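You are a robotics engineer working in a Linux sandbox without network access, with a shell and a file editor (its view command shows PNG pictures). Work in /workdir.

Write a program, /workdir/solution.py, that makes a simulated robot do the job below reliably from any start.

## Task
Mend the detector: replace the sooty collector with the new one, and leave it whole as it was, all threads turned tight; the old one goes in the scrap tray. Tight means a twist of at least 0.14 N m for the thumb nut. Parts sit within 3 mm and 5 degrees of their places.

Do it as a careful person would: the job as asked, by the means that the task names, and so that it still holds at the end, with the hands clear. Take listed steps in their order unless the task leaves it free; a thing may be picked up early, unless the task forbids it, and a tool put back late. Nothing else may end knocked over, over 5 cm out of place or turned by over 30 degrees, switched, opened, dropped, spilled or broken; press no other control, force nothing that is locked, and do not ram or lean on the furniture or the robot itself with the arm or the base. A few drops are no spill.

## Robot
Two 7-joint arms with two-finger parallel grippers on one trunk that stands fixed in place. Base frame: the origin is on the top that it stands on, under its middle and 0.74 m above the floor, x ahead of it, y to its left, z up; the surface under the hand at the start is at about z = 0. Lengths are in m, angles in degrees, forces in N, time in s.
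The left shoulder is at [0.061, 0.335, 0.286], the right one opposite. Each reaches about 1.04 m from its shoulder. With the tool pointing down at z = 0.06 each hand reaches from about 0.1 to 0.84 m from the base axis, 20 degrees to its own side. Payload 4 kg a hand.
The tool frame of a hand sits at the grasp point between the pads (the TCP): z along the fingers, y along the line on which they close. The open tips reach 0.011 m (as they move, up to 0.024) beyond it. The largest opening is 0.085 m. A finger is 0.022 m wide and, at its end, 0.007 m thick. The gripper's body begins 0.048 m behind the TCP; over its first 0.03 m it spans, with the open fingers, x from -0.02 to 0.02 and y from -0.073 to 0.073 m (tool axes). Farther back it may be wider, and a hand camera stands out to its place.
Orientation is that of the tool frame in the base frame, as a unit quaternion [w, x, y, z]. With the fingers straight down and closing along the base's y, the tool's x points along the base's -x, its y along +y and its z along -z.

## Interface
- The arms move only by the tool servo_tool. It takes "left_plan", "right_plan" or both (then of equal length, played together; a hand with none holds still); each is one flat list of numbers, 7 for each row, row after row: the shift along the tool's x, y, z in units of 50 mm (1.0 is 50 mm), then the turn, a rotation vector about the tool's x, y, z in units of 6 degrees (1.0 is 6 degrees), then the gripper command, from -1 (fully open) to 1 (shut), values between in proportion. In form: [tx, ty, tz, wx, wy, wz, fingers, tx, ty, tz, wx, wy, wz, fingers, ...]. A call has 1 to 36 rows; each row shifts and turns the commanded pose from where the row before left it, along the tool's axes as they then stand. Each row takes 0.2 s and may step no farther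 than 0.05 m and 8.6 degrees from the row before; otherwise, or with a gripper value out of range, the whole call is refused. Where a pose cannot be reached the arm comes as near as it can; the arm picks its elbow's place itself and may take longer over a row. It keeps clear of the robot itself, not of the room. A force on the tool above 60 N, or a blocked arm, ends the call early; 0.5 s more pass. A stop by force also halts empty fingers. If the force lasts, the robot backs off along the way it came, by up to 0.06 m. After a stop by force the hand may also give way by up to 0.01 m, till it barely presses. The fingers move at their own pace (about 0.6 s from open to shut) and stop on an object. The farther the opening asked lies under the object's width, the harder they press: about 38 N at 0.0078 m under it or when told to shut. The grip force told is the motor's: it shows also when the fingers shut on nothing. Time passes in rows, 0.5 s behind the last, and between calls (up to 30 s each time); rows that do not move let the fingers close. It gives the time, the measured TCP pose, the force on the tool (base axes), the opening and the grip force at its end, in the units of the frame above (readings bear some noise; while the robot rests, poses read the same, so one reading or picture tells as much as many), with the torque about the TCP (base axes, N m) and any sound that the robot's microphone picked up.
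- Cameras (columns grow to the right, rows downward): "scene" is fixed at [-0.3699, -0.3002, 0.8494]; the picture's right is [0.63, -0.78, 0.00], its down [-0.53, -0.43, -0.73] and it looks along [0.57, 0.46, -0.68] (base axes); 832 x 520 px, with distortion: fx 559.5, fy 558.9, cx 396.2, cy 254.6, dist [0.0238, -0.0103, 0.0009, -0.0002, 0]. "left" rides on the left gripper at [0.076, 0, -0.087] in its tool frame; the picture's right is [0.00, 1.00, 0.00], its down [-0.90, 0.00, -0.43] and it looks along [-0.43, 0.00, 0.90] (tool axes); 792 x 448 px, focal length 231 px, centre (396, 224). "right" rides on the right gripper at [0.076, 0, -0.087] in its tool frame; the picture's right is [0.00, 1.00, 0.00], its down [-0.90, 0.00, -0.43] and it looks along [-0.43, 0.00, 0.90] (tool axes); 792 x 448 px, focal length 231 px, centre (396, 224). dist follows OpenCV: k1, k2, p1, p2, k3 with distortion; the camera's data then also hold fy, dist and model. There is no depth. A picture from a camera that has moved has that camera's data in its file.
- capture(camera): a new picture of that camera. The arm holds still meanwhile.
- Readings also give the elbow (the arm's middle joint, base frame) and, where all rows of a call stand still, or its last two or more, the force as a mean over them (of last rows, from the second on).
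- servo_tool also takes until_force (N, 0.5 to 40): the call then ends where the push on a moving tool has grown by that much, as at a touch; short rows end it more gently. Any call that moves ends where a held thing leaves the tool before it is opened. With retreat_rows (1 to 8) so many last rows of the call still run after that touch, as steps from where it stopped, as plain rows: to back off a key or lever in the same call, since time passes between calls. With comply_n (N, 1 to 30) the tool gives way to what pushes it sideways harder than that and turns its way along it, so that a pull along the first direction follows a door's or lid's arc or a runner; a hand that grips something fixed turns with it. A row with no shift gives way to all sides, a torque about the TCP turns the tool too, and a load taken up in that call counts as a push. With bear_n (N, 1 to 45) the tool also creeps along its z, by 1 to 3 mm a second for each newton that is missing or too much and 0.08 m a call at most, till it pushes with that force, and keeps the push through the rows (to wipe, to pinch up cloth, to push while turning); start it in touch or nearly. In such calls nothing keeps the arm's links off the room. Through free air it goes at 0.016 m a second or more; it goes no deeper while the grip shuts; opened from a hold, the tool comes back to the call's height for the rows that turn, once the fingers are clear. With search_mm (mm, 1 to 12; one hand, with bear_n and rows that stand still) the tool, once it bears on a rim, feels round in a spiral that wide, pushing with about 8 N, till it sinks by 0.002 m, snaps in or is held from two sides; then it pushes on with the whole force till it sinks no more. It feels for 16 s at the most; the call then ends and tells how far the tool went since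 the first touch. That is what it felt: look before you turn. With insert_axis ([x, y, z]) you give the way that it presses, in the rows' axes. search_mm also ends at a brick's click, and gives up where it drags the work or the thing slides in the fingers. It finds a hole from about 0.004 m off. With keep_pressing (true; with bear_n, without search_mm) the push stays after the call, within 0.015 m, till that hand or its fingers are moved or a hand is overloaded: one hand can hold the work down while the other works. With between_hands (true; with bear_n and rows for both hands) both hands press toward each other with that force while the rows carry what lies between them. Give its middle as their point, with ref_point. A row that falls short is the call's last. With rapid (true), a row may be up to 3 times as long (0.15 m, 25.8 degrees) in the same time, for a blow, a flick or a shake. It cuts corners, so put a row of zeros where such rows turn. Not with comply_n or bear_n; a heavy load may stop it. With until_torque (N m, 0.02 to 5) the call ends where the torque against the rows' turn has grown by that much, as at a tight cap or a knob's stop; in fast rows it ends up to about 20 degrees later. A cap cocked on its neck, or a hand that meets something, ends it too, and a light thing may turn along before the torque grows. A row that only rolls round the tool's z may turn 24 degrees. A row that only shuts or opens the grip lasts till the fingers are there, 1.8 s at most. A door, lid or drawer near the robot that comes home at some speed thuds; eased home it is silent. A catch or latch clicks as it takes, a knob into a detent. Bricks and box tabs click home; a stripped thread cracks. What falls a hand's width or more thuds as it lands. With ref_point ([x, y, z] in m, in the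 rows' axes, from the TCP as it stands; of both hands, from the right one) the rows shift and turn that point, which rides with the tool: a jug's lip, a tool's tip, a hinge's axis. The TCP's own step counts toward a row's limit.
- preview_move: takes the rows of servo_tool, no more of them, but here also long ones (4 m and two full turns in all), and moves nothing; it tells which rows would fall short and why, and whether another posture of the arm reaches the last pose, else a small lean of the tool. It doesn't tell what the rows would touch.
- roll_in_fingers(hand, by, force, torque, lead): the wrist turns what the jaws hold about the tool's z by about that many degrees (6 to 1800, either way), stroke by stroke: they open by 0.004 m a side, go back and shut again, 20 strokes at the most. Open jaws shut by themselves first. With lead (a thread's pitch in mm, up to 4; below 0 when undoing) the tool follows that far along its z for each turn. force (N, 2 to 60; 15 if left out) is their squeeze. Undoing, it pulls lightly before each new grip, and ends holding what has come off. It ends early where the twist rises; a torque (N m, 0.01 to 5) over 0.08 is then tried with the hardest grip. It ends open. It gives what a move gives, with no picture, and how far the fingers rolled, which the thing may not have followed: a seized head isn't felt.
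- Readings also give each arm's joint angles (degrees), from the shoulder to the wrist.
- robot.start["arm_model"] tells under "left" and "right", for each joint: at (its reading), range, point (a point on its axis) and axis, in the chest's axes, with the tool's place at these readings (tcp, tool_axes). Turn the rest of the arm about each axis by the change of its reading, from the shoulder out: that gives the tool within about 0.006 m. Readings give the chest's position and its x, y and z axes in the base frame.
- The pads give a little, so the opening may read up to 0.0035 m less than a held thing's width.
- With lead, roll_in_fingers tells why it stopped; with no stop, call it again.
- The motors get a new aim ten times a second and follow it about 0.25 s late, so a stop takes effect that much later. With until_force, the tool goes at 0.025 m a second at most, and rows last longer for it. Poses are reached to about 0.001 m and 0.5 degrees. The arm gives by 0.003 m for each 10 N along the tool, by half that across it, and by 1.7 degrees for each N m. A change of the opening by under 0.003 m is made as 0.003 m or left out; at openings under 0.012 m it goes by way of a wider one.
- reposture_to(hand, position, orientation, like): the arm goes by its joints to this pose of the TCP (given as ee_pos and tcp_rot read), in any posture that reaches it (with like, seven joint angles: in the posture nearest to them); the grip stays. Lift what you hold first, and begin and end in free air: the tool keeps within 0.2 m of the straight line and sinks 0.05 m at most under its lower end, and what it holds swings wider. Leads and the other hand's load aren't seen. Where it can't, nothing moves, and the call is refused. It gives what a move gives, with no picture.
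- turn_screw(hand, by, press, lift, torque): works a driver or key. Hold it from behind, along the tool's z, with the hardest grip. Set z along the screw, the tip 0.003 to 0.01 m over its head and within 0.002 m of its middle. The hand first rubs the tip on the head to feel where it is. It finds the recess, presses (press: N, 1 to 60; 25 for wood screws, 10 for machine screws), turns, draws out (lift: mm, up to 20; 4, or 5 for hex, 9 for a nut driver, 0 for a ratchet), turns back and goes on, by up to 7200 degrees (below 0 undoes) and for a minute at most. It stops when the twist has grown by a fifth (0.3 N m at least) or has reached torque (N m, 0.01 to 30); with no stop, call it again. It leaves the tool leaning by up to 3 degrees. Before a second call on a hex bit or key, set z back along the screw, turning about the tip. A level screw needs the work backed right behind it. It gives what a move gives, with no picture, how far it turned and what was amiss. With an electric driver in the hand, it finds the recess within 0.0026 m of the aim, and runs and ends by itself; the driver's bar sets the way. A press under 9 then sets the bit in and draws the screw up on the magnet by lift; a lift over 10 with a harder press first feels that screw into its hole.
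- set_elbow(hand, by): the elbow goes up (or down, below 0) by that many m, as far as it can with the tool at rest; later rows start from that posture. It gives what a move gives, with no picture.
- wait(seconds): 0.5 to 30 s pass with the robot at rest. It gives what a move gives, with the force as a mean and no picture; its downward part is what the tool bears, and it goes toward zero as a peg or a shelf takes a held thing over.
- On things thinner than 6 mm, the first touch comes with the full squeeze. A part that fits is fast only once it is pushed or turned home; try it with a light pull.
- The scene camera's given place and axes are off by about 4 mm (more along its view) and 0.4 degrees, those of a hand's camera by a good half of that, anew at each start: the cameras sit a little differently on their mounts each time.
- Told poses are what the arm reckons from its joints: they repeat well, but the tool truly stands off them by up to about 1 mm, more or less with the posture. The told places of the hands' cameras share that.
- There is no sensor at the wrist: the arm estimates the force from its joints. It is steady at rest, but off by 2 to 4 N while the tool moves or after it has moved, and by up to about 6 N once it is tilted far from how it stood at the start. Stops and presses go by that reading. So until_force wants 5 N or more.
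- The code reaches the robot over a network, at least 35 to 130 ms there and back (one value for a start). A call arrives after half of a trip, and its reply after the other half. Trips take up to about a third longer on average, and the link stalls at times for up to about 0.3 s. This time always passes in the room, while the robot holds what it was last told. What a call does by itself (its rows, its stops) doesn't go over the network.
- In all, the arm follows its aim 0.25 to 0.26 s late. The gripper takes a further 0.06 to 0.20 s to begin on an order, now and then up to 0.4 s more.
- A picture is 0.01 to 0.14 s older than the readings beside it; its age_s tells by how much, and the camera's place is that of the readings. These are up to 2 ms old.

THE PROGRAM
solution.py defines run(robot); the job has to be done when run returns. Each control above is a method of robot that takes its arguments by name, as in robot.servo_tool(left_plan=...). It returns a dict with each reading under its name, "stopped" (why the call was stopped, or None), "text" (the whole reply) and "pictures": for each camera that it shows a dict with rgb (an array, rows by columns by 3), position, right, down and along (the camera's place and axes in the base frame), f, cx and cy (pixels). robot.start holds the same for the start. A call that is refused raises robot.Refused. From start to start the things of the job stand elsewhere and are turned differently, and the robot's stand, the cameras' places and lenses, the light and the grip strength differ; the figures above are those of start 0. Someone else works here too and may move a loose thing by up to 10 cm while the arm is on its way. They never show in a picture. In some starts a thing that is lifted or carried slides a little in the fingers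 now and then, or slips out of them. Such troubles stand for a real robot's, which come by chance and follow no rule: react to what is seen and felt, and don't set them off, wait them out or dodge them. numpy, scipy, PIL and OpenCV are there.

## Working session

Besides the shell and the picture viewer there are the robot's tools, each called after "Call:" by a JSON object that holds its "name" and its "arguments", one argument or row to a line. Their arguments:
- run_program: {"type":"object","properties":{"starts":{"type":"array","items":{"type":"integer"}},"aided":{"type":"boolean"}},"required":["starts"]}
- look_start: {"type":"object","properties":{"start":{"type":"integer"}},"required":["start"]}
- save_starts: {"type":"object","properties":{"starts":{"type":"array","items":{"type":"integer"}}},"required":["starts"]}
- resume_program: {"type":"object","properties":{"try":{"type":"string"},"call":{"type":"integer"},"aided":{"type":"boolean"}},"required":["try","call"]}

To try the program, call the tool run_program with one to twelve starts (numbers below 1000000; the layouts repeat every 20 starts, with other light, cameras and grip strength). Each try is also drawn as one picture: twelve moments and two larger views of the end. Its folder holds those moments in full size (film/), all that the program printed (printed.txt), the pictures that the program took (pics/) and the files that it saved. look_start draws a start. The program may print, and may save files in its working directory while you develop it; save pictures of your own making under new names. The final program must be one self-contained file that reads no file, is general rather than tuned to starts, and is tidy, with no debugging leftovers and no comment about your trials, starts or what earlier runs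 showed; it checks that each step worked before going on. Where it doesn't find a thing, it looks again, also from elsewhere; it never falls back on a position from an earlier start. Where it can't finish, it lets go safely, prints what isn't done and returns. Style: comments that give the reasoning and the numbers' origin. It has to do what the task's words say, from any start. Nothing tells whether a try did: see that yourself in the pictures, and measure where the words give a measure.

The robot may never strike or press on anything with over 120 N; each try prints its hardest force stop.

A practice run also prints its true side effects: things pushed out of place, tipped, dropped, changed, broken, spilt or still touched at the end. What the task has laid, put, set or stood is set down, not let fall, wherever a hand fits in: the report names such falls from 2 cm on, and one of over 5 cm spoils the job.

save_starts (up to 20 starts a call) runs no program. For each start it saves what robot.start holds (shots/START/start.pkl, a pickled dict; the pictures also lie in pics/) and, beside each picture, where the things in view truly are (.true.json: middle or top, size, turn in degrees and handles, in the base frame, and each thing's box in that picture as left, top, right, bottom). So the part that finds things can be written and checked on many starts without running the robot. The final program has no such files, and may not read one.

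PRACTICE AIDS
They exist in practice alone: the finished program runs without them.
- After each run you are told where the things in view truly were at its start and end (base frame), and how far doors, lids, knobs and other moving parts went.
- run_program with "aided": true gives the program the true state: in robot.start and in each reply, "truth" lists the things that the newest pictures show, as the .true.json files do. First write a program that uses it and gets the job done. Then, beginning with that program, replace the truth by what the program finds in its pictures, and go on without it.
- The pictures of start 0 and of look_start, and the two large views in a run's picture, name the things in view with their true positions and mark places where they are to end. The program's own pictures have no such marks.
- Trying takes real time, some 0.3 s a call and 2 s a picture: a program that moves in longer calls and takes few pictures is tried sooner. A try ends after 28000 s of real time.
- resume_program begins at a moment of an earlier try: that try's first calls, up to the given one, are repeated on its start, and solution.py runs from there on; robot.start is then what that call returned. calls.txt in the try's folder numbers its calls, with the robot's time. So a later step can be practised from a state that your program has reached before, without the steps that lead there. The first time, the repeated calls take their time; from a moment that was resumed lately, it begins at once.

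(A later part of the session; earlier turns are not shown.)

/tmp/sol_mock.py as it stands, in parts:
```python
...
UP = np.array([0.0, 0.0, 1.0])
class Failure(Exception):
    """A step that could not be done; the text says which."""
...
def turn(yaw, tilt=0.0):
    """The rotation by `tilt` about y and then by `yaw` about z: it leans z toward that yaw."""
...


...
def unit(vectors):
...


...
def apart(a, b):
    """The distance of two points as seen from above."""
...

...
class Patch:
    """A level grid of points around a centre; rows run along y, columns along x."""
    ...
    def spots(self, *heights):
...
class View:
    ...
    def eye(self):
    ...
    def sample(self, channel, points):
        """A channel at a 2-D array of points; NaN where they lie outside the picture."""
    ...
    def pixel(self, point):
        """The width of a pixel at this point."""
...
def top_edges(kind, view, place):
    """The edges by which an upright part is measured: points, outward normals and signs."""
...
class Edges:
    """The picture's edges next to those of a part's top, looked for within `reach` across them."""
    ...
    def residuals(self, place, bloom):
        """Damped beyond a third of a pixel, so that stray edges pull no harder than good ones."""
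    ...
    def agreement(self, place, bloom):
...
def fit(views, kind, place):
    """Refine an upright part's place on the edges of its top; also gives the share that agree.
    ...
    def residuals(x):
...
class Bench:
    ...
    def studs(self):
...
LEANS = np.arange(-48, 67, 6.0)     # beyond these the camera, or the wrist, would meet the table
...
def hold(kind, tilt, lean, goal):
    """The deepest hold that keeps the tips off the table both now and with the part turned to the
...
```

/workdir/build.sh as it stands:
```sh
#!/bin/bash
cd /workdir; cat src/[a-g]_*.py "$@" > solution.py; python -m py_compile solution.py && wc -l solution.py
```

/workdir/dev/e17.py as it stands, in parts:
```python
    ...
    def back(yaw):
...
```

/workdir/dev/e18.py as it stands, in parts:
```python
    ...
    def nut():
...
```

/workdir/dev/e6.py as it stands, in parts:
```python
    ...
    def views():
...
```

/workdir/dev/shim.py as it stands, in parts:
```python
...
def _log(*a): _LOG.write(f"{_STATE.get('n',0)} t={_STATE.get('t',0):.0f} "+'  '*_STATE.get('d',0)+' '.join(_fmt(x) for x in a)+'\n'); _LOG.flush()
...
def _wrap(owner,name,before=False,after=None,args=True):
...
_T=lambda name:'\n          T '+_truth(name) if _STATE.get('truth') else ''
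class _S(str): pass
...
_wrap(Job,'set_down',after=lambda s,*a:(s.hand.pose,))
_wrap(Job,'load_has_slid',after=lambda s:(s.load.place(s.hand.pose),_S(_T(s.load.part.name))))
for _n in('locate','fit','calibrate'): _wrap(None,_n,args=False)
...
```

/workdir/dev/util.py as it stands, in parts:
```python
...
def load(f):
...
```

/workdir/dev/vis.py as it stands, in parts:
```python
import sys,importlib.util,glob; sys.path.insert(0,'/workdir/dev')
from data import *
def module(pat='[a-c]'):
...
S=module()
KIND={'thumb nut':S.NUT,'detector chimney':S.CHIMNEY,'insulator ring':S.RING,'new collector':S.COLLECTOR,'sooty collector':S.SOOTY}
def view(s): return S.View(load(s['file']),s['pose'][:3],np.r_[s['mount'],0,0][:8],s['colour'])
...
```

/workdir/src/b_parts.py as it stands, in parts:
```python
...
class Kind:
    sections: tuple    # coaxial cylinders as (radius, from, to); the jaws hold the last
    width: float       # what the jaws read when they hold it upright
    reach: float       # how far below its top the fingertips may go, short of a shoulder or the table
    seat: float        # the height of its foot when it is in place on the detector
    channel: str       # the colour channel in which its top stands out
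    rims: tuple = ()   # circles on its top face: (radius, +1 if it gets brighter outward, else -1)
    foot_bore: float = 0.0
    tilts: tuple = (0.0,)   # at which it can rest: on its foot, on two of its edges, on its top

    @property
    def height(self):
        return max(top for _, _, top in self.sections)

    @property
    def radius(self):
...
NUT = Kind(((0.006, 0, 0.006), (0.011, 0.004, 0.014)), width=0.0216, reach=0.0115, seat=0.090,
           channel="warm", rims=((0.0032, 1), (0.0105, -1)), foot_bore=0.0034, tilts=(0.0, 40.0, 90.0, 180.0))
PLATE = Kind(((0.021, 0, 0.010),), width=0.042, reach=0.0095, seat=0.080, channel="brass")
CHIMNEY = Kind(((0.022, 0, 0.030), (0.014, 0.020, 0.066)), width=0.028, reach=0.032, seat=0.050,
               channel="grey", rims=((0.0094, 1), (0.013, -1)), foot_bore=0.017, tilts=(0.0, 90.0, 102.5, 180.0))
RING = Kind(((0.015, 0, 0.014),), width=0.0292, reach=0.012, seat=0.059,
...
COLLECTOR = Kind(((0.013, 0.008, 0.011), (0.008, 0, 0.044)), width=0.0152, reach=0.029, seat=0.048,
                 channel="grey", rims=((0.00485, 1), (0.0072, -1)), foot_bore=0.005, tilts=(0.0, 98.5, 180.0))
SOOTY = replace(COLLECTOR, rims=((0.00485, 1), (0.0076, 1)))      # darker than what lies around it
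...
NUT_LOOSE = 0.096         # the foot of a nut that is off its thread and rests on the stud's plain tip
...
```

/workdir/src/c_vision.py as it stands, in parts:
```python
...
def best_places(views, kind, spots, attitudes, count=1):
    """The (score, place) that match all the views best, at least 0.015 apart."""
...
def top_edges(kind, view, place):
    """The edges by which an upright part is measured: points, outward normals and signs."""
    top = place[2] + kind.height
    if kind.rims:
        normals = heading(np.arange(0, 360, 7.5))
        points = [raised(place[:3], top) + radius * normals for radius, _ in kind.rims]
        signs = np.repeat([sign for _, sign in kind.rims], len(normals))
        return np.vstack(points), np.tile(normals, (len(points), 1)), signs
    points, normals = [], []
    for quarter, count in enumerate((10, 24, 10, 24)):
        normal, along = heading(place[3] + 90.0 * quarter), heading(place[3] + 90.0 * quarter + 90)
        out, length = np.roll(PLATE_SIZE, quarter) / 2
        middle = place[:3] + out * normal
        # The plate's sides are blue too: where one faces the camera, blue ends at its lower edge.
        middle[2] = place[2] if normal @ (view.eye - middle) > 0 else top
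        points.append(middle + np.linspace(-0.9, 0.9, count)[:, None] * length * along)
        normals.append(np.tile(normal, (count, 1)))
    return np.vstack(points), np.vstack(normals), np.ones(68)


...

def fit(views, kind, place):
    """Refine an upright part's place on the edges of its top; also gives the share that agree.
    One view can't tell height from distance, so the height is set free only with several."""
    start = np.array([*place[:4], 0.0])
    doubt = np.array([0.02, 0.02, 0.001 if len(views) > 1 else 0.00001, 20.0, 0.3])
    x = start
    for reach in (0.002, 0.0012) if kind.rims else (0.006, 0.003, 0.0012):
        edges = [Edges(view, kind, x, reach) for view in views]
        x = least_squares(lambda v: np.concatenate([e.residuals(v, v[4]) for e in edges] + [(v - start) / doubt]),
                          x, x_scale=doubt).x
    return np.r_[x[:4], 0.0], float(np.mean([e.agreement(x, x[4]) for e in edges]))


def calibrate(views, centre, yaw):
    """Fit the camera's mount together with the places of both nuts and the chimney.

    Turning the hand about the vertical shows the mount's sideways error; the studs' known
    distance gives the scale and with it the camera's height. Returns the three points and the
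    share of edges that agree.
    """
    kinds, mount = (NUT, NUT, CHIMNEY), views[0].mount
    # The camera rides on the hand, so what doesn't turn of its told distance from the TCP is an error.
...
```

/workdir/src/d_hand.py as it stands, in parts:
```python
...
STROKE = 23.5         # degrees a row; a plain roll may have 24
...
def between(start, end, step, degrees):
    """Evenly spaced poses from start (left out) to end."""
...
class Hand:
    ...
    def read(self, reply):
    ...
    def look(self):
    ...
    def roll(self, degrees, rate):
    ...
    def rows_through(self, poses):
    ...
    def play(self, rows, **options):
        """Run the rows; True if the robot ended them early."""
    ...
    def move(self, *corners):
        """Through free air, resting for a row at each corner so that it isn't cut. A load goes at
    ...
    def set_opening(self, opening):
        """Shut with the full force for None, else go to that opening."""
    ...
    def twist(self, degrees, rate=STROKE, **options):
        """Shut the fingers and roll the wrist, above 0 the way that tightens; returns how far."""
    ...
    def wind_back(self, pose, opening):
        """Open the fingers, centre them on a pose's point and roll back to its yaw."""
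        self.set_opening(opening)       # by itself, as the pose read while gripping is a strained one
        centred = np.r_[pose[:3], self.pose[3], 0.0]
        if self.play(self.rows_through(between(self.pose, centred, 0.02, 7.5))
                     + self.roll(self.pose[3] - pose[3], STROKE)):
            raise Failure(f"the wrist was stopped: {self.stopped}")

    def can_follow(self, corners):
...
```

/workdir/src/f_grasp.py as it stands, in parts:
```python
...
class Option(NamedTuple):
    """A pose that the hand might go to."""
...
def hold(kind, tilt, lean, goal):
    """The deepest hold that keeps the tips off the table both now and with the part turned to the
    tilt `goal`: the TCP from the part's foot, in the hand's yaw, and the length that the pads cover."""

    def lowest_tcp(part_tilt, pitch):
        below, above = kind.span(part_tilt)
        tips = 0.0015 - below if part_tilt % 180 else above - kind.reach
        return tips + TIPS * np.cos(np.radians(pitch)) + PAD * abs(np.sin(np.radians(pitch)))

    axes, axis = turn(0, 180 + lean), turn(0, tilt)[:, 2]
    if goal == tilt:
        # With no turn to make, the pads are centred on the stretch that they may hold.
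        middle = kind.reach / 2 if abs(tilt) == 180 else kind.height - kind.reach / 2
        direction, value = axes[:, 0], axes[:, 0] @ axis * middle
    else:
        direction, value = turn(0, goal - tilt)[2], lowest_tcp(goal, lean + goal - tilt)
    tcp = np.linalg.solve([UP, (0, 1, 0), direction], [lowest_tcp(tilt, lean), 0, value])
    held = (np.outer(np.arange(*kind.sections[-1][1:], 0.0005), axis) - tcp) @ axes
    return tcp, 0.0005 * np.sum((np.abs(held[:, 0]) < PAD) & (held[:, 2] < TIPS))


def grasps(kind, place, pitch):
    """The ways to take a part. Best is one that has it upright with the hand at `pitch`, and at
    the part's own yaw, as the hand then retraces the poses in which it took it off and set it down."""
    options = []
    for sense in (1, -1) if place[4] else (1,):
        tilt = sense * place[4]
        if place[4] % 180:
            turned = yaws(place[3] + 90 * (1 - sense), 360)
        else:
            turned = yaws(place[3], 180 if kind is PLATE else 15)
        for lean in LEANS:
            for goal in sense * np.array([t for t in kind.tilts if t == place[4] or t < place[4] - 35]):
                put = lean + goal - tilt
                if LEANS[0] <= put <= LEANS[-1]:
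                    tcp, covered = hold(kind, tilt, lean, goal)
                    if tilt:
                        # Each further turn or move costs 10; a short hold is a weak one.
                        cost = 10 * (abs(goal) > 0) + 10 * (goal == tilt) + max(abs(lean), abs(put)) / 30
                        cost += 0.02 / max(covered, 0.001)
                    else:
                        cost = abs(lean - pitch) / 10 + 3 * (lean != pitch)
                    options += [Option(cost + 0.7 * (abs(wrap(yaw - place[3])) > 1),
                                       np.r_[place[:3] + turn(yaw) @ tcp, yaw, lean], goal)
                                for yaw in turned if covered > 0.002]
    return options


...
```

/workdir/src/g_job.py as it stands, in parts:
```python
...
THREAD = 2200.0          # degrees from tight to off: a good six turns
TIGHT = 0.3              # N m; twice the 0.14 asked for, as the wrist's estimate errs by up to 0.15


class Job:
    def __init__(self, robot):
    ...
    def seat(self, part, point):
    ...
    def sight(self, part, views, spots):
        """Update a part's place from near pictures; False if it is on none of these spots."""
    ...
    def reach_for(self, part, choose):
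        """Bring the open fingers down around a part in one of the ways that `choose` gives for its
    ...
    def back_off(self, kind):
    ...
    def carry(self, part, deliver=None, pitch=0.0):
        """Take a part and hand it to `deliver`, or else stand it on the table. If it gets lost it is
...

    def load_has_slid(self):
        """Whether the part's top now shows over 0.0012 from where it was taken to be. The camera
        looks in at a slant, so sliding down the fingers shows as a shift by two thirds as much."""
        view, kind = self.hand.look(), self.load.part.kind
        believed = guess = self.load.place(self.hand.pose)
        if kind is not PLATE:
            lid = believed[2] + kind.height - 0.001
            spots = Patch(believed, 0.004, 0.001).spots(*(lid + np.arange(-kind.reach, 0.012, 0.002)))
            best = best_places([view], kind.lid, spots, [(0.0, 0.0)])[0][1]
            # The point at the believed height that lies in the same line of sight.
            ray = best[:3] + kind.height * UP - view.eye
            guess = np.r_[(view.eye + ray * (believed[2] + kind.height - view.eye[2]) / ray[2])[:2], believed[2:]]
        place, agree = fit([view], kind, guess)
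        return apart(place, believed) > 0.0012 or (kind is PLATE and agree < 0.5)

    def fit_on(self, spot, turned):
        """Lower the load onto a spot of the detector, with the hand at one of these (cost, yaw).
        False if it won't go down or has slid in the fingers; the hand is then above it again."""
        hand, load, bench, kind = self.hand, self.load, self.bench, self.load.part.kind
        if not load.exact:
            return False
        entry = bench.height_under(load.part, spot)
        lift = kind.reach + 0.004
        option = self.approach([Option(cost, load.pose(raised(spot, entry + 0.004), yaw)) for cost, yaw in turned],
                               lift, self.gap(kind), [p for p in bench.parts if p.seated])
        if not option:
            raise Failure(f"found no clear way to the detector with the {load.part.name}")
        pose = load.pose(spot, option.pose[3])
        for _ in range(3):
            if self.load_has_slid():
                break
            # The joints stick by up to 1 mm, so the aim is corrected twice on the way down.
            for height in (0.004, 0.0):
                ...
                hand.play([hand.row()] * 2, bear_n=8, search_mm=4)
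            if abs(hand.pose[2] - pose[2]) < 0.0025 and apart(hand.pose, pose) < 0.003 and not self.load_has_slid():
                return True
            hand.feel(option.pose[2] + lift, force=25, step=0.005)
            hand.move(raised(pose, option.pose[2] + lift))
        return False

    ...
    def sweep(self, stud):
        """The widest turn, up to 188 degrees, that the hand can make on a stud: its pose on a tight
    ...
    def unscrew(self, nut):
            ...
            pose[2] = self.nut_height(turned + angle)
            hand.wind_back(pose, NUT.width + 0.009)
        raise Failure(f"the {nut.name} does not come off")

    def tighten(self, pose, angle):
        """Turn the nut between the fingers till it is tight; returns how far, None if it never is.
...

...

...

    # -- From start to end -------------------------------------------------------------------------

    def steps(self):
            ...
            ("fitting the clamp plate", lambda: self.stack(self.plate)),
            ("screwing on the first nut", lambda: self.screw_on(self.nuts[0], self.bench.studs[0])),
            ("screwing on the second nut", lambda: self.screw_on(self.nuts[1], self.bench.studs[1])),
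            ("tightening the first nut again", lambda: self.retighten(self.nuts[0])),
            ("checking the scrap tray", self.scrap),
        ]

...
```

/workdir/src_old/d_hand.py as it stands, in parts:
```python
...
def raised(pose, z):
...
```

```bash
cd /workdir && cat > /tmp/v2.py <<'EOF'
import sys; sys.path.insert(0,'/workdir/dev')
from vis import *
import pickle,collections
from dataclasses import replace
C=pickle.load(open('/tmp/C.pkl','rb'))
rng=np.random.default_rng(0)
for s,t in sorted(C,key=lambda c:(c[1]['name'],c[0]['run'],c[0]['n'])):
    if t['name'] in('sooty collector','thumb nut') or not s['run'].startswith('024'): continue
    v=view(s); k=KIND[t['name']]; g=v.channels['grey']
    v.channels['clip']=np.minimum(g,0.7); v.channels['log']=np.log(np.clip(g,0.1,1.0))*0.5
    T=np.r_[np.array(t['centre'])-[0,0,k.height/2],0,0]
    if T[2]<0.002: T[2]=0
    V={'cur':k}
    if t['name'] in('new collector','detector chimney'):
        for ch in('grey','clip','log'): V[ch]=replace(k,rims=k.rims[:1],channel=ch)
    else: V['bore']=replace(k,rims=k.rims[:1]); V['rim']=replace(k,rims=k.rims[1:])
    u=S.unit(np.r_[(T[:2]-v.eye[:2]),0])[:2]; o=''
    for n,kk in V.items():
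        st=T.copy(); st[:2]+=rng.uniform(-0.0008,0.0008,2)
        p,a=S.fit([v],kk,st); e=(p-T)[:2]*1000; o+=f" {n} {e@u:+.1f},{np.cross(u,e):+.1f} a{a:.2f}"
    print(t['name'][:5],s['run'][9:],s['n'],'H' if s['opening']<k.width+0.004 else '-',f"{s['pose'][2]-T[2]-k.height:.3f}",o)
EOF
python /tmp/v2.py 2>/dev/null | awk 'NR%2==0' | head -70
```

```text
detec 15 266 - 0.042  cur -0.1,+0.1 a0.76 grey +0.0,+0.1 a1.00 clip +0.0,+0.1 a1.00 log +0.0,+0.1 a1.00
detec 15 463 - -0.008  cur +0.1,-0.4 a0.81 grey +0.1,-0.4 a1.00 clip +0.1,-0.4 a1.00 log +0.1,-0.4 a1.00
detec 15 475 H -0.008  cur -0.2,+0.6 a0.86 grey -0.2,+0.6 a1.00 clip -0.3,+0.6 a1.00 log -0.3,+0.7 a1.00
detec 19 312 - 0.042  cur +0.4,+0.3 a0.80 grey +0.5,+0.2 a1.00 clip +0.5,+0.2 a1.00 log +0.5,+0.2 a1.00
detec 19 323 H -0.008  cur +0.2,+0.6 a0.88 grey +0.2,+0.6 a1.00 clip +0.2,+0.6 a1.00 log +0.2,+0.7 a1.00
detec 2 169 - 0.042  cur +0.3,+0.1 a0.97 grey +0.3,+0.1 a1.00 clip +1.2,+0.1 a0.42 log +1.2,+0.1 a0.40
detec 2 279 - -0.007  cur +0.6,+0.0 a0.86 grey +0.6,+0.1 a1.00 clip +0.5,+0.0 a1.00 log +0.6,+0.1 a1.00
detec 2 291 H -0.007  cur +0.4,+0.0 a0.89 grey +0.4,+0.0 a1.00 clip +0.3,+0.1 a0.94 log +0.4,+0.0 a0.90
insul 15 345 - 0.012  cur -0.6,-0.2 a0.82 bore -0.7,-0.2 a0.96 rim -0.6,-0.2 a0.69
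insul 15 358 H 0.012  cur -1.4,+0.4 a0.48 bore -1.7,+0.3 a0.44 rim -1.1,+0.4 a0.50
insul 15 368 H 0.012  cur -1.2,+0.4 a0.47 bore -1.4,+0.0 a0.43 rim -1.0,+0.8 a0.54
insul 15 378 H 0.012  cur -1.2,+0.6 a0.44 bore -1.0,-0.4 a0.46 rim -0.9,+0.6 a0.52
insul 15 394 - 0.012  cur -0.4,-0.1 a0.84 bore -0.5,-0.1 a0.98 rim -0.3,-0.2 a0.75
insul 15 406 H 0.012  cur -1.1,-0.1 a0.53 bore -1.3,-0.3 a0.44 rim -1.0,-0.2 a0.59
insul 15 415 H 0.012  cur -0.9,-0.1 a0.49 bore -1.2,-0.1 a0.46 rim -0.7,-0.1 a0.56
insul 15 424 H 0.012  cur -1.2,+0.5 a0.50 bore -1.4,+0.5 a0.44 rim -1.0,+0.4 a0.54
insul 15 440 - 0.011  cur -0.8,-0.6 a0.86 bore -0.8,-0.6 a0.94 rim -0.8,-0.5 a0.79
insul 15 452 H 0.011  cur -1.0,+0.8 a0.48 bore -1.3,+0.9 a0.45 rim -0.8,+0.8 a0.57
insul 19 293 - 0.013  cur -0.6,-0.5 a0.84 bore -0.7,-0.5 a0.88 rim -0.5,-0.5 a0.83
insul 19 305 H 0.012  cur -1.4,+0.0 a0.48 bore -1.6,+0.2 a0.51 rim -1.0,-0.1 a0.44
insul 2 247 - 0.012  cur -0.5,+0.5 a0.73 bore -0.5,+0.6 a0.85 rim -0.4,+0.4 a0.73
insul 2 259 H 0.012  cur -0.2,-0.1 a0.45 bore -0.3,-0.2 a0.36 rim +0.1,+0.0 a0.43
insul 2 268 H 0.012  cur -1.0,-0.2 a0.42 bore -1.2,+0.6 a0.36 rim -0.7,-0.2 a0.49
new c 10 379 - -0.004  cur +0.1,-0.3 a0.92 grey +0.1,-0.3 a1.00 clip +0.2,-0.5 a0.15 log +0.2,-0.4 a0.19
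new c 10 396 - -0.005  cur +0.3,+0.2 a0.66 grey +0.2,+0.2 a0.79 clip +0.3,+0.2 a0.98 log +0.3,+0.2 a0.94
new c 10 413 - 0.045  cur -1.1,-0.3 a0.40 grey -0.1,+0.1 a0.48 clip +0.7,+0.0 a1.00 log +0.7,+0.1 a0.90
new c 10 430 - 0.045  cur -0.0,+0.0 a0.32 grey +0.2,+0.3 a0.73 clip +0.2,+0.3 a0.98 log +0.4,+0.3 a0.96
new c 10 441 H -0.005  cur +0.9,+0.1 a0.66 grey +0.9,+0.1 a0.94 clip +0.9,+0.1 a1.00 log +0.8,+0.2 a0.96
new c 10 455 - -0.004  cur +0.2,-0.5 a0.48 grey +0.5,-0.6 a0.48 clip +0.2,-0.6 a0.79 log +0.1,-0.5 a0.90
new c 10 471 - 0.044  cur -1.6,+0.2 a0.42 grey -1.4,+0.2 a0.44 clip +0.3,+0.3 a1.00 log +0.4,+0.2 a0.94
new c 10 482 H -0.005  cur +0.4,+0.2 a0.59 grey +0.4,+0.2 a1.00 clip +0.4,+0.2 a1.00 log +0.4,+0.3 a0.88
new c 10 495 - -0.005  cur +0.2,+0.1 a0.48 grey +0.3,+0.1 a0.83 clip +0.4,+0.1 a0.79 log +0.4,+0.1 a0.98
new c 10 511 - -0.005  cur +0.3,+0.2 a0.57 grey +0.3,+0.2 a0.90 clip +0.3,+0.2 a0.96 log +0.4,+0.2 a1.00
new c 10 527 - 0.045  cur -1.0,+0.1 a0.39 grey -0.8,+0.2 a0.44 clip +1.0,+0.3 a0.98 log +1.0,+0.4 a0.79
new c 10 543 - 0.045  cur -1.8,-0.0 a0.42 grey -0.4,-0.1 a0.67 clip -0.2,-0.0 a0.96 log +0.0,-0.1 a0.77
new c 10 554 H -0.006  cur +0.1,-0.3 a0.58 grey +0.0,-0.2 a0.92 clip +0.0,-0.3 a0.98 log +0.0,-0.2 a0.81
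new c 10 567 - -0.005  cur +0.2,-0.0 a0.34 grey +0.7,-0.0 a0.87 clip +0.7,-0.0 a0.93 log +0.7,-0.0 a1.00
new c 10 583 - -0.005  cur +1.1,-0.0 a0.46 grey +1.3,+0.0 a0.90 clip +1.3,+0.0 a0.92 log +1.3,+0.0 a1.00
new c 15 318 - 0.045  cur +0.2,+0.9 a0.76 grey +0.2,+0.8 a1.00 clip +0.2,+0.8 a0.98 log +0.2,+0.8 a1.00
new c 15 329 H -0.005  cur -0.4,+0.8 a0.86 grey -0.3,+0.8 a0.94 clip -0.3,+0.8 a0.94 log -0.3,+0.8 a0.94
new c 19 266 - 0.045  cur +0.0,+0.2 a0.58 grey +0.4,+0.3 a1.00 clip +0.3,+0.3 a1.00 log +0.3,+0.3 a1.00
new c 19 277 H -0.004  cur +0.4,+0.5 a0.73 grey +0.5,+0.5 a1.00 clip +0.4,+0.5 a1.00 log +0.4,+0.5 a1.00
new c 2 220 - 0.045  cur +0.7,-0.3 a0.85 grey +0.8,-0.4 a1.00 clip +0.8,-0.3 a1.00 log +0.8,-0.4 a0.96
new c 2 231 H -0.004  cur +0.6,+0.3 a0.85 grey +0.6,+0.3 a0.98 clip +0.6,+0.3 a1.00 log +0.6,+0.3 a0.96
```

```bash
cd /workdir && cat > /tmp/v2.py <<'EOF'
import sys; sys.path.insert(0,'/workdir/dev')
from vis import *
import pickle,collections
from dataclasses import replace
C=pickle.load(open('/tmp/C.pkl','rb'))
rng=np.random.default_rng(0)
R=collections.defaultdict(list)
for s,t in C:
    if t['name'] not in('new collector','detector chimney'): continue
    v=view(s); k=KIND[t['name']]; g=v.channels['grey']
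    v.channels['clip']=np.minimum(g,0.7); v.channels['log']=np.log(g+0.1)*0.6; v.channels['log3']=np.log(g+0.3); v.channels['sqrt']=1.6*np.sqrt(g); v.channels['log0']=np.log(g+0.03)*0.6
    T=np.r_[np.array(t['centre'])-[0,0,k.height/2],0,0]
    if T[2]<0.002: T[2]=0
    V={ch:replace(k,rims=k.rims[:1],channel=ch) for ch in('grey','clip','log0','log','log3','sqrt')}; V['cur']=k
    F=[S.fit([v],V[n],T) for n in('grey','clip','log')]; ref=max(F,key=lambda f:f[1])
    ref=max([S.fit([v],V[n],ref[0]) for n in('grey','clip','log')],key=lambda f:f[1])
    if ref[1]<0.8: print('poor ref',s['run'],s['n'],t['name'],ref[1]); continue
    for j in range(3):
        st=ref[0].copy(); st[:2]+=rng.uniform(-0.0012,0.0012,2); got={}
        for n,kk in V.items():
            p,a=S.fit([v],kk,st); got[n]=(np.hypot(*(p-ref[0])[:2])*1000,a,s['run'],s['n']); R[t['name'],n].append(got[n])
        R[t['name'],'best'].append(max(got['grey'],got['clip'],key=lambda r:r[1]))
for key in sorted(R):
    e=np.array([r[0] for r in R[key]]); a=np.array([r[1] for r in R[key]]); w=R[key][int(e.argmax())]
    print(key,len(e),'err med %.2f p90 %.2f p97 %.2f max %.2f'%(np.median(e),np.percentile(e,90),np.percentile(e,97),e.max()),'agree min %.2f p10 %.2f med %.2f'%(a.min(),np.percentile(a,10),np.median(a)),w[1:])
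EOF
python /tmp/v2.py
```

```text
('detector chimney', 'best') 108 err med 0.01 p90 0.02 p97 0.03 max 0.03 agree min 0.96 p10 1.00 med 1.00 (0.9791666666666666, '023_start10', 429)
('detector chimney', 'clip') 108 err med 0.03 p90 0.85 p97 1.60 max 1.78 agree min 0.29 p10 0.41 med 1.00 (0.3125001270008571, '023_start10', 429)
('detector chimney', 'cur') 108 err med 0.04 p90 0.14 p97 0.25 max 0.30 agree min 0.51 p10 0.65 med 0.83 (0.6515603192904792, '021_start4', 111)
('detector chimney', 'grey') 108 err med 0.01 p90 0.02 p97 0.03 max 0.03 agree min 0.96 p10 1.00 med 1.00 (0.9791666666666666, '023_start10', 429)
('detector chimney', 'log') 108 err med 0.03 p90 0.35 p97 1.63 max 1.69 agree min 0.29 p10 0.58 med 1.00 (0.3125, '024_start10', 324)
('detector chimney', 'log0') 108 err med 0.04 p90 0.43 p97 1.74 max 1.85 agree min 0.27 p10 0.54 med 1.00 (0.3125, '024_start10', 324)
('detector chimney', 'log3') 108 err med 0.03 p90 0.09 p97 1.41 max 1.44 agree min 0.29 p10 0.91 med 1.00 (0.3541666666666667, '024_start10', 324)
('detector chimney', 'sqrt') 108 err med 0.03 p90 0.08 p97 1.32 max 1.39 agree min 0.29 p10 0.98 med 1.00 (0.375, '024_start10', 324)
('new collector', 'best') 288 err med 0.01 p90 0.03 p97 0.07 max 2.08 agree min 0.40 p10 0.94 med 1.00 (0.3958333333333333, '021_start9', 175)
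('new collector', 'clip') 288 err med 0.02 p90 0.11 p97 0.62 max 1.76 agree min 0.15 p10 0.60 med 0.98 (0.3958333333333333, '021_start9', 175)
('new collector', 'cur') 288 err med 0.08 p90 1.72 p97 1.83 max 2.10 agree min 0.19 p10 0.38 med 0.61 (0.3793711725330531, '024_start10', 455)
('new collector', 'grey') 288 err med 0.02 p90 0.26 p97 1.30 max 2.08 agree min 0.29 p10 0.65 med 0.95 (0.3958333333333333, '021_start9', 175)
('new collector', 'log') 288 err med 0.05 p90 0.12 p97 0.88 max 1.51 agree min 0.19 p10 0.73 med 0.94 (0.2916666666666667, '021_start9', 175)
('new collector', 'log0') 288 err med 0.08 p90 0.21 p97 1.15 max 1.74 agree min 0.23 p10 0.44 med 0.85 (0.3958333333333333, '021_start9', 175)
('new collector', 'log3') 288 err med 0.04 p90 0.11 p97 0.54 max 1.92 agree min 0.29 p10 0.68 med 0.96 (0.3958333333333333, '021_start9', 175)
('new collector', 'sqrt') 288 err med 0.04 p90 0.21 p97 0.68 max 2.01 agree min 0.25 p10 0.52 med 0.92 (0.3958333333333333, '021_start9', 175)
```

```bash
cd /workdir && cat > /tmp/v3.py <<'EOF'
import sys; sys.path.insert(0,'/workdir/dev')
from vis import *
import pickle,collections
from dataclasses import replace
from scipy.optimize import least_squares
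C=pickle.load(open('/tmp/C.pkl','rb'))
rng=np.random.default_rng(0)
def coarse(view,kind,place,sat,soft):
    points,normals,signs=S.top_edges(kind,view,place)
    shifts=S.Patch((0,0),0.002,0.0002).spots(0.0)[:,None]
    d=0.6*view.pixel(points[0])*normals
    rise=np.nan_to_num(view.sample(kind.channel,points+shifts+d)-view.sample(kind.channel,points+shifts-d))*signs
    sc=(rise/(np.abs(rise)+sat) if soft else np.clip(rise/sat,-1,1)).mean(axis=1)
    return place+np.r_[shifts[sc.argmax(),0],0,0]
def fit2(views,kind,place,sat,soft,reaches):
    x=start=np.array([*coarse(views[0],kind,place,sat,soft)[:4],0.0])
    doubt=np.array([0.02,0.02,0.00001,20.0,0.3])
    for reach in reaches:
        edges=[S.Edges(v,kind,x,reach) for v in views]
        x=least_squares(lambda v:np.concatenate([e.residuals(v,v[4]) for e in edges]+[(v-start)/doubt]),x,x_scale=doubt).x
    return np.r_[x[:4],0.0],float(np.mean([e.agreement(x,x[4]) for e in edges]))
R=collections.defaultdict(list)
for s,t in C:
    if t['name']=='sooty collector': continue
    v=view(s); k=KIND[t['name']]; g=v.channels['grey']
    v.channels['clip']=np.minimum(g,0.7)
    T=np.r_[np.array(t['centre'])-[0,0,k.height/2],0,0]
    if T[2]<0.002: T[2]=0
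    if t['name'] in('new collector','detector chimney'):
        k=replace(k,rims=k.rims[:1]); V=[k,replace(k,channel='clip')]
    else: V=[k]
    ref=max([S.fit([v],kk,T) for kk in V],key=lambda f:f[1])
    ref=max([S.fit([v],kk,ref[0]) for kk in V],key=lambda f:f[1])
    for j in range(2):
        st=ref[0].copy(); st[:2]+=rng.uniform(-0.0015,0.0015,2)
        for n,f in {'old':lambda:S.fit([v],k,st),'soft.1':lambda:fit2([v],k,st,0.1,1,(0.001,0.001)),'soft.2':lambda:fit2([v],k,st,0.2,1,(0.001,0.001)),'soft.05':lambda:fit2([v],k,st,0.05,1,(0.001,0.001)),'soft.1 1.2':lambda:fit2([v],k,st,0.1,1,(0.0012,)),'soft.1 .8':lambda:fit2([v],k,st,0.1,1,(0.0008,0.0008))}.items():
            p,a=f(); R[t['name'],n].append((np.hypot(*(p-ref[0])[:2])*1000,a,s['run'],s['n']))
for key in sorted(R):
    e=np.array([r[0] for r in R[key]]); a=np.array([r[1] for r in R[key]]); w=R[key][int(e.argmax())]
    print(key,len(e),'err med %.2f p90 %.2f p97 %.2f max %.2f'%(np.median(e),np.percentile(e,90),np.percentile(e,97),e.max()),'agree min %.2f p10 %.2f med %.2f'%(a.min(),np.percentile(a,10),np.median(a)),w[2:])
EOF
python /tmp/v3.py
```

```text
('detector chimney', 'old') 72 err med 0.01 p90 0.02 p97 0.02 max 0.03 agree min 0.94 p10 1.00 med 1.00 ('024_start19', 328)
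('detector chimney', 'soft.05') 72 err med 0.01 p90 0.01 p97 0.02 max 0.03 agree min 0.98 p10 1.00 med 1.00 ('024_start10', 324)
('detector chimney', 'soft.1') 72 err med 0.01 p90 0.01 p97 0.02 max 0.03 agree min 0.98 p10 1.00 med 1.00 ('024_start10', 324)
('detector chimney', 'soft.1 .8') 72 err med 0.01 p90 0.02 p97 0.13 max 0.21 agree min 0.79 p10 1.00 med 1.00 ('023_start10', 429)
('detector chimney', 'soft.1 1.2') 72 err med 0.01 p90 0.02 p97 0.03 max 0.03 agree min 0.98 p10 1.00 med 1.00 ('024_start19', 216)
('detector chimney', 'soft.2') 72 err med 0.01 p90 0.01 p97 0.02 max 0.03 agree min 0.98 p10 1.00 med 1.00 ('024_start10', 324)
('insulator ring', 'old') 126 err med 0.02 p90 0.04 p97 0.09 max 0.21 agree min 0.42 p10 0.48 med 0.77 ('024_start15', 368)
('insulator ring', 'soft.05') 126 err med 0.02 p90 0.44 p97 0.66 max 0.80 agree min 0.36 p10 0.44 med 0.79 ('024_start15', 406)
('insulator ring', 'soft.1') 126 err med 0.02 p90 0.43 p97 0.67 max 0.85 agree min 0.37 p10 0.44 med 0.79 ('024_start15', 406)
('insulator ring', 'soft.1 .8') 126 err med 0.04 p90 0.60 p97 0.85 max 0.89 agree min 0.36 p10 0.43 med 0.80 ('024_start15', 406)
('insulator ring', 'soft.1 1.2') 126 err med 0.02 p90 0.45 p97 0.72 max 0.77 agree min 0.38 p10 0.44 med 0.78 ('024_start15', 406)
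('insulator ring', 'soft.2') 126 err med 0.03 p90 0.47 p97 0.70 max 0.85 agree min 0.37 p10 0.44 med 0.79 ('024_start15', 406)
('new collector', 'old') 192 err med 0.02 p90 0.61 p97 1.38 max 1.71 agree min 0.33 p10 0.54 med 0.96 ('024_start10', 451)
('new collector', 'soft.05') 192 err med 0.01 p90 0.04 p97 0.07 max 0.12 agree min 0.75 p10 0.85 med 1.00 ('023_start10', 592)
('new collector', 'soft.1') 192 err med 0.01 p90 0.05 p97 0.07 max 0.12 agree min 0.75 p10 0.85 med 1.00 ('023_start10', 592)
('new collector', 'soft.1 .8') 192 err med 0.01 p90 0.04 p97 0.06 max 0.10 agree min 0.81 p10 0.90 med 1.00 ('024_start10', 455)
('new collector', 'soft.1 1.2') 192 err med 0.02 p90 0.06 p97 0.11 max 0.17 agree min 0.73 p10 0.81 med 0.96 ('023_start10', 592)
('new collector', 'soft.2') 192 err med 0.01 p90 0.05 p97 0.07 max 0.12 agree min 0.75 p10 0.85 med 1.00 ('023_start10', 592)
('thumb nut', 'old') 176 err med 0.01 p90 0.02 p97 0.04 max 0.20 agree min 0.60 p10 0.85 med 0.97 ('024_start10', 285)
('thumb nut', 'soft.05') 176 err med 0.01 p90 0.02 p97 0.09 max 0.18 agree min 0.61 p10 0.85 med 0.96 ('024_start10', 285)
('thumb nut', 'soft.1') 176 err med 0.01 p90 0.02 p97 0.09 max 0.25 agree min 0.63 p10 0.85 med 0.96 ('024_start10', 285)
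('thumb nut', 'soft.1 .8') 176 err med 0.01 p90 0.04 p97 0.12 max 0.29 agree min 0.59 p10 0.83 med 0.96 ('024_start10', 285)
('thumb nut', 'soft.1 1.2') 176 err med 0.01 p90 0.02 p97 0.04 max 0.13 agree min 0.61 p10 0.85 med 0.96 ('024_start10', 285)
('thumb nut', 'soft.2') 176 err med 0.01 p90 0.02 p97 0.09 max 0.25 agree min 0.63 p10 0.85 med 0.96 ('024_start10', 285)
```

```bash
cd /workdir && cat > /tmp/h.py <<'EOF'
import sys; sys.path.insert(0,'/workdir/dev')
import vis; from vis import *
S=module('[a-f]')
for name,k in (('nut',S.NUT),('ring',S.RING)):
  for t in k.tilts[1:]:
    for sense in (1,-1):
      tilt=sense*t
      for goal in sense*np.array([g for g in k.tilts if g<t-35]):
        out=[]
        for lean in S.LEANS:
            put=lean+goal-tilt
            if S.LEANS[0]<=put<=S.LEANS[-1]:
                tcp,cov=S.hold(k,tilt,lean,goal)
                axes,axis=S.turn(0,180+lean),S.turn(0,tilt)[:,2]
                ends=(np.outer(k.sections[-1][1:],axis)-tcp)@axes*1000
                out.append(f"{lean:.0f}>{put:.0f}:{cov*1000:.1f}[x{ends[0,0]:.0f},{ends[1,0]:.0f} z{ends[0,2]:.0f},{ends[1,2]:.0f}]")
        if out: print(name,tilt,'->',goal,' '.join(out))
EOF
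python /tmp/h.py; grep -n "grip ->\|! grip\|set_down" runs/024_start19/log.txt | cut -c1-190 | head -30
```

```text
nut 40.0 -> 0.0 -6>-46:4.5[x15,8 z18,11] 0>-40:3.0[x15,9 z18,11] 6>-34:6.5[x13,7 z21,13] 12>-28:10.0[x10,5 z23,14] 18>-22:10.0[x7,3 z24,15] 24>-16:9.0[x4,1 z24,15] 30>-10:9.5[x1,-1 z24,14] 36>-4:10.0[x-2,-3 z23,13] 42>2:10.0[x-4,-4 z23,13] 48>8:10.0[x-4,-3 z23,14] 54>14:9.5[x-4,-2 z24,15] 60>20:8.5[x-4,-1 z25,16] 66>26:8.0[x-4,0 z26,17]
nut -40.0 -> -0.0 -48>-8:10.0[x4,3 z23,14] -42>-2:10.0[x4,4 z23,13] -36>4:10.0[x2,3 z23,13] -30>10:9.5[x-1,1 z24,14] -24>16:9.0[x-4,-1 z24,15] -18>22:10.0[x-7,-3 z24,15] -12>28:10.0[x-10,-5 z23,14] -6>34:6.5[x-13,-7 z21,13] 0>40:3.0[x-15,-9 z18,11] 6>46:4.5[x-15,-8 z18,11] 12>52:6.0[x-14,-6 z18,11] 18>58:7.0[x-13,-5 z17,12] 24>64:8.0[x-13,-4 z17,13]
nut 90.0 -> 0.0 42>-48:5.5[x6,-1 z27,20] 48>-42:5.0[x5,-2 z27,20] 54>-36:5.0[x3,-2 z28,20] 60>-30:5.5[x2,-3 z27,19] 66>-24:6.5[x1,-3 z27,18]
nut 90.0 -> 40.0 6>-44:10.0[x11,1 z17,16] 12>-38:10.0[x9,-1 z19,16] 18>-32:10.0[x7,-2 z20,17] 24>-26:10.0[x5,-4 z21,17] 30>-20:10.0[x3,-6 z21,16] 36>-14:10.0[x1,-7 z21,15] 42>-8:10.0[x-1,-9 z20,13] 48>-2:10.0[x-3,-9 z19,11] 54>4:10.0[x-3,-9 z19,11] 60>10:10.0[x-2,-7 z20,11] 66>16:10.0[x-2,-6 z21,12]
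nut -90.0 -> -0.0 -48>42:5.0[x-5,2 z27,20] -42>48:5.5[x-6,1 z27,20] -36>54:6.5[x-8,0 z26,20] -30>60:8.5[x-9,-0 z25,20] -24>66:10.0[x-10,-1 z23,19]
nut -90.0 -> -40.0 -48>2:10.0[x3,9 z19,11] -42>8:10.0[x1,9 z20,13] -36>14:10.0[x-1,7 z21,15] -30>20:10.0[x-3,6 z21,16] -24>26:10.0[x-5,4 z21,17] -18>32:10.0[x-7,2 z20,17] -12>38:10.0[x-9,1 z19,16] -6>44:10.0[x-11,-1 z17,16] 0>50:9.0[x-12,-2 z15,14] 6>56:10.0[x-11,-1 z14,16] 12>62:10.0[x-10,0 z15,17]
nut 180.0 -> 90.0 42>-48:1.5[x-1,-8 z23,30] 48>-42:2.0[x-2,-9 z23,30] 54>-36:3.0[x-3,-11 z22,28] 60>-30:5.0[x-4,-12 z22,27] 66>-24:7.5[x-4,-14 z20,25]
nut -180.0 -> -90.0 -48>42:2.0[x2,9 z23,30] -42>48:1.5[x1,8 z23,30] -36>54:1.5[x-0,6 z23,31] -30>60:2.0[x-1,4 z22,31] -24>66:3.0[x-2,2 z21,31]
ring 90.0 -> 0.0 42>-48:10.5[x12,1 z26,17] 48>-42:9.0[x10,1 z27,17] 54>-36:8.5[x9,0 z28,17] 60>-30:8.5[x7,0 z29,16] 66>-24:9.0[x6,0 z29,16]
ring -90.0 -> -0.0 -48>42:9.0[x-10,-1 z27,17] -42>48:10.5[x-12,-1 z26,17] -36>54:11.5[x-13,-2 z25,16] -30>60:10.5[x-14,-2 z23,16] -24>66:9.5[x-15,-2 z21,15]
97:137 t=229     = set_down [0.1620 -0.1320 0.0265 210.0 0.0] -> None [0.1623 -0.1314 0.0769 209.9 0.2] 
136:196 t=355     = set_down [0.1460 -0.0520 0.0265 180.0 0.0] -> None [0.1457 -0.0526 0.0768 179.9 -0.1] 
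144:205 t=368     = grip -> None 42.100 [0.0009 0.0000 0.0248] -0.081 0.000 False 
149:211 t=380     = set_down [0.2100 -0.0352 0.0248 90.0 -0.1] -> None [0.2102 -0.0354 0.0749 90.0 0.0] 
157:220 t=392     = grip -> None 28.100 [0.0006 0.0000 0.0578] -0.000 0.000 False 
162:226 t=406     = set_down [0.2100 -0.1954 0.0578 90.0 0.0] -> None [0.2097 -0.1955 0.1079 89.9 -0.2] 
170:235 t=417     = grip -> None 29.200 [-0.0013 0.0000 0.0260] -0.000 0.000 False 
175:241 t=431     = set_down [0.1473 -0.2440 0.0260 180.0 -0.0] -> None [0.1461 -0.2448 0.0758 180.2 -0.1] 
184:250 t=444     = grip -> None 15.200 [0.0088 0.0000 0.0402] -17.738 0.000 False 
189:258 t=462   = set_down [0.0829 0.1586 0.0450 120.0 -17.7] -> None [0.0834 0.1589 0.0951 119.9 -17.9] 
210:272 t=482     = grip -> None 16.100 [0.0003 0.0000 0.0388] 0.115 0.000 True 
234:295 t=516     = grip -> None 29.200 [0.0003 0.0000 0.0267] 0.115 0.000 True 
258:318 t=548     = grip -> None 28.100 [-0.0001 0.0000 0.0579] -0.081 0.000 True 
282:341 t=580     = grip -> None 42.100 [-0.0009 0.0000 0.0255] -0.000 0.000 True 
306:364 t=614     = grip -> None 21.600 [0.0001 0.0000 0.0263] 0.111 0.000 True 
359:451 t=789     = grip -> None 21.600 [-0.0003 0.0000 0.0255] 0.344 0.000 True 
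453:586 t=1067     ! grip Lost 
472:608 t=1106     ! grip Lost 
491:629 t=1142     = grip -> None 21.200 [-0.0029 0.0000 0.0179] 156.099 -90.000 False 
504:640 t=1156     = set_down [0.1940 -0.1418 0.0210 90.0 66.1] -> None [0.1939 -0.1419 0.0712 90.0 66.2] 
512:649 t=1168     = grip -> None 22.100 [-0.0137 0.0000 0.0242] 66.014 -0.000 False 
525:660 t=1182     = set_down [0.1940 -0.1475 0.0224 90.0 66.0] -> None [0.1939 -0.1470 0.0719 90.0 66.1] 
535:671 t=1195     = grip -> None 22.100 [-0.0003 0.0000 0.0251] -0.162 0.000 True 
```

```bash
cd /workdir && python - <<'EOF'
import re
def sub(f,a,b,n=1):
    s=open(f).read(); assert s.count(a)>=1,(f,a); assert n==0 or s.count(a)==n,(f,a,s.count(a)); open(f,'w').write(s.replace(a,b))
B,C,D,F,G=['src/'+x for x in('b_parts.py','c_vision.py','d_hand.py','f_grasp.py','g_job.py')]
sub(B,'''    rims: tuple = ()   # circles on its top face: (radius, +1 if it gets brighter outward, else -1)
''','''    rims: tuple = ()   # the edges of its top face: (radius, 1 if brighter outward, -1 if darker, 0 if either)
''')
sub(B,'rims=((0.0094, 1), (0.013, -1))','rims=((0.0094, 1), (0.013, 0))')
sub(B,'rims=((0.00485, 1), (0.0072, -1))','rims=((0.00485, 1), (0.0072, 0))')
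sub(C,'''        points = [raised(place[:3], top) + radius * normals for radius, _ in kind.rims]
        signs = np.repeat([sign for _, sign in kind.rims], len(normals))
''','''        points = [raised(place[:3], top) + radius * normals for radius, sign in kind.rims if sign]
        signs = np.repeat([sign for _, sign in kind.rims if sign], len(normals))
''')
sub(C,'''def fit(views, kind, place):
    """Refine an upright part's place on the edges of its top; also gives the share that agree.
    One view can't tell height from distance, so the height is set free only with several."""
    start = np.array([*place[:4], 0.0])
    doubt = np.array([0.02, 0.02, 0.001 if len(views) > 1 else 0.00001, 20.0, 0.3])
    x = start
    for reach in (0.002, 0.0012) if kind.rims else (0.006, 0.003, 0.0012):
''','''def on_rims(view, kind, place):
    """The place within 0.002 at which a round part's rims show best. Contrast counts only up to a
    point, so that a faint whole circle beats a glint on the chamfer beside it."""
    points, normals, signs = top_edges(kind, view, place)
    shifts, across = Patch((0, 0), 0.002, 0.0002).spots(0.0), 0.6 * view.pixel(points[0]) * normals
    outer, inner = (view.sample(kind.channel, points + shifts[:, None] + side * across) for side in (1, -1))
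    contrast = np.nan_to_num(outer - inner) * signs
    return np.r_[place[:3] + shifts[(contrast / (np.abs(contrast) + 0.1)).mean(axis=1).argmax()], place[3:]]


def fit(views, kind, place):
    """Refine an upright part's place on the edges of its top; also gives the share that agree.
    One view can't tell height from distance, so the height is set free only with several."""
    start = np.array([*(on_rims(views[-1], kind, place) if kind.rims else place)[:4], 0.0])
    doubt = np.array([0.02, 0.02, 0.001 if len(views) > 1 else 0.00001, 20.0, 0.3])
    x = start
    for reach in (0.001, 0.001) if kind.rims else (0.006, 0.003, 0.0012):
''')
sub(C,'''def calibrate(views, centre, yaw):''','''def stray(view, kind, believed, lowest):
    """How far from its believed place an upright part shows, if it may be up to 0.012 higher or
    `lowest` lower. The camera looks at a slant, so a change of height shows as two thirds as much."""
    if kind is PLATE:
        place, agree = fit([view], kind, believed)
        return apart(place, believed) if agree > 0.5 else np.inf
    top = believed[2] + kind.height
    spots = Patch(believed, 0.004, 0.001).spots(*(top - 0.001 + np.arange(-lowest, 0.012, 0.002)))
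    ray = best_places([view], kind.lid, spots, [(0.0, 0.0)])[0][1][:3] + 0.001 * UP + kind.lid_rise - view.eye
    # The point at the believed height that lies in the same line of sight.
    guess = np.r_[(view.eye + ray * (top - view.eye[2]) / ray[2])[:2], believed[2:]]
    return apart(fit([view], kind, guess)[0], believed)


def calibrate(views, centre, yaw):'''.replace("+ 0.001 * UP + kind.lid_rise","+ kind.height * UP"))
sub(D,'''        """Open the fingers, centre them on a pose's point and roll back to its yaw."""
        self.set_opening(opening)       # by itself, as the pose read while gripping is a strained one
        centred = np.r_[pose[:3], self.pose[3], 0.0]
        if self.play(self.rows_through(between(self.pose, centred, 0.02, 7.5))
                     + self.roll(self.pose[3] - pose[3], STROKE)):
            raise Failure(f"the wrist was stopped: {self.stopped}")
''','''        """Open the fingers and roll back to a pose. They are centred on it only afterwards, as
        the pose that is read in or right after a grip is a strained one."""
        self.set_opening(opening)
        if self.play(self.roll(self.pose[3] - pose[3], STROKE)):
            raise Failure(f"the wrist was stopped: {self.stopped}")
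        self.move(pose)
''')
sub(F,'''        direction, value = turn(0, goal - tilt)[2], lowest_tcp(goal, lean + goal - tilt)
''','''        # A part that is only laid on its side may drop the last 0.003, which makes the hold deeper.
        direction, value = turn(0, goal - tilt)[2], lowest_tcp(goal, lean + goal - tilt) - 0.003 * (goal != 0)
''')
sub(F,'if covered > 0.002]','if covered > 0.0045]')
s=open(G).read()
a=s.index('    def load_has_slid(self):'); b=s.index('    def fit_on(')
s=s[:a]+'''    def load_stray(self, lowest):
        """How far the load shows from where it is taken to be in the fingers."""
        view = self.hand.look()
        return stray(view, self.load.part.kind, self.load.place(self.hand.pose), lowest)

'''+s[b:]
s=s.replace('''            if self.load_has_slid():
                break
''','''            if self.load_stray(kind.reach) > 0.0012:
                break
''')
s=s.replace('''            if abs(hand.pose[2] - pose[2]) < 0.0025 and apart(hand.pose, pose) < 0.003 and not self.load_has_slid():
                return True
''','''            # The hand may also have got down because the part was pushed up in the fingers.
            if abs(hand.pose[2] - pose[2]) < 0.0025 and apart(hand.pose, pose) < 0.003 and self.load_stray(0) < 0.002:
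                return True
''')
a=s.index('    def tighten(self, pose, angle):'); b=s.index('    # -- From start to end')
s=s[:a]+'''    def turn_nut(self, pose, angle, degrees):
        """Turn the nut between the fingers by so much, in strokes within a sweep, whatever it takes."""
        count = int(np.ceil(abs(degrees) / angle))
        for _ in range(count):
            self.hand.wind_back(pose - [0, 0, 0, angle * (degrees < 0), 0], NUT_GAP)
            self.hand.twist(degrees / count)

    def tighten(self, nut, pose, angle, ease=0.0):
        """Run the nut between the fingers down till it is tight, and then `ease` degrees back.
        Returns whether it is seen down on the plate."""
        hand, turned, firm = self.hand, 0.0, 0
        # Side loads feign a rise of the twist in one stroke of eight, so it has to come early in three running.
        while firm < 3 and turned < 1.5 * THREAD:
            if turned:
                hand.wind_back(pose, NUT_GAP)
            stroke = hand.twist(angle, until_torque=TIGHT)
            turned += max(stroke, 5)
            firm = firm + 1 if hand.stopped and stroke < 70 else 0
        # One more turn leaves no doubt: the pads slip on the knurl well before the thread would suffer.
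        self.turn_nut(pose, angle, 360)
        self.turn_nut(pose, angle, -ease)
        hand.wind_back(pose, NUT_GAP)
        down = stray(hand.look(), NUT, nut.place, 0.002) < 0.0012
        self.back_off(NUT)
        return down

    def screw_on(self, nut, stud, ease=0.0):
        def deliver():
            pose, angle = self.sweep(stud)
            if not self.fit_on(np.r_[stud, NUT_LOOSE], [(0, pose[3])]):
                return False
            self.load = None
            self.seat(nut, stud)
            if not self.tighten(nut, pose, angle, ease):
                raise Lost      # it has missed its thread or jammed on it, so it has to come off again
            return True

        self.carry(nut, deliver)

    def retighten(self, nut):
        pose, angle = self.sweep(nut.place)
        self.reach_for(nut, lambda _: [Option(0.0, pose)])
        if not self.tighten(nut, pose, angle):
            raise Failure(f"the {nut.name} does not come down on the plate")

'''+s[b:]
s=s.replace("hand.wind_back(pose, NUT.width + 0.009)","hand.wind_back(pose, NUT_GAP)")
s=s.replace('''TIGHT = 0.3              # N m; twice the 0.14 asked for, as the wrist's estimate errs by up to 0.15
''','''TIGHT = 0.3              # N m; twice the 0.14 asked for, as the wrist's estimate errs by up to 0.15
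EASE = 150.0             # degrees by which one nut alone tips the plate; it is backed off so far till the other is on
NUT_GAP = NUT.width + 0.009     # the opening with which the fingers go back for another stroke
''')
s=s.replace("self.screw_on(self.nuts[0], self.bench.studs[0]))","self.screw_on(self.nuts[0], self.bench.studs[0], EASE))")
s=s.replace('"tightening the first nut again"','"tightening the first nut"')
open(G,'w').write(s)
sub('dev/shim.py',"_wrap(Job,'load_has_slid',after=lambda s:(s.load.place(s.hand.pose),_S(_T(s.load.part.name))))","_wrap(Job,'load_stray',after=lambda s,*a:(s.load.place(s.hand.pose),_S(_T(s.load.part.name))))\n_stray=stray\ndef stray(*a):\n    o=_stray(*a); _log('stray mm',float(o*1000),a[1],a[3]); return o")
EOF
grep -n "load_has_slid\|tighten" dev/mock.py; sed -n '/^def stray/,/^def calibrate/p' src/c_vision.py; python /tmp/h.py | grep 180
```

```text
116:    def tighten(pose,span): job.hand.twist(span); job.hand.wind_back(pose,0.03); job.back_off(S.NUT); return 2200
117:    job.tighten=tighten
118:    job.load_has_slid=lambda:False
def stray(view, kind, believed, lowest):
    """How far from its believed place an upright part shows, if it may be up to 0.012 higher or
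    `lowest` lower. The camera looks at a slant, so a change of height shows as two thirds as much."""
    if kind is PLATE:
        place, agree = fit([view], kind, believed)
        return apart(place, believed) if agree > 0.5 else np.inf
    top = believed[2] + kind.height
    spots = Patch(believed, 0.004, 0.001).spots(*(top - 0.001 + np.arange(-lowest, 0.012, 0.002)))
    ray = best_places([view], kind.lid, spots, [(0.0, 0.0)])[0][1][:3] + kind.height * UP - view.eye
    # The point at the believed height that lies in the same line of sight.
    guess = np.r_[(view.eye + ray * (top - view.eye[2]) / ray[2])[:2], believed[2:]]
    return apart(fit([view], kind, guess)[0], believed)


def calibrate(views, centre, yaw):
nut 180.0 -> 90.0 42>-48:4.5[x-3,-10 z21,28] 48>-42:5.5[x-4,-11 z21,27] 54>-36:7.0[x-5,-13 z20,26] 60>-30:7.0[x-5,-14 z19,24] 66>-24:6.0[x-6,-15 z18,22]
nut -180.0 -> -90.0 -48>42:5.5[x4,11 z21,27] -42>48:4.5[x3,10 z21,28] -36>54:4.0[x2,8 z21,29] -30>60:4.0[x2,7 z21,29] -24>66:4.5[x1,5 z20,29]
```

```bash
cd /workdir && sed -i 's/    def tighten(pose,span): job.hand.twist(span); job.hand.wind_back(pose,0.03); job.back_off(S.NUT); return 2200/    def tighten(nut,pose,span,ease=0): job.hand.twist(span); job.hand.wind_back(pose,0.03); job.back_off(S.NUT); return True/; s/job.load_has_slid=lambda:False/job.load_stray=lambda low:0.0/' dev/mock.py && ./build.sh dev/shim.py && timeout 300 python dev/mock.py 2 | tail -3
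```

```text
1611 solution.py
2 FAIL finding the parts could not find the scrap tray
```

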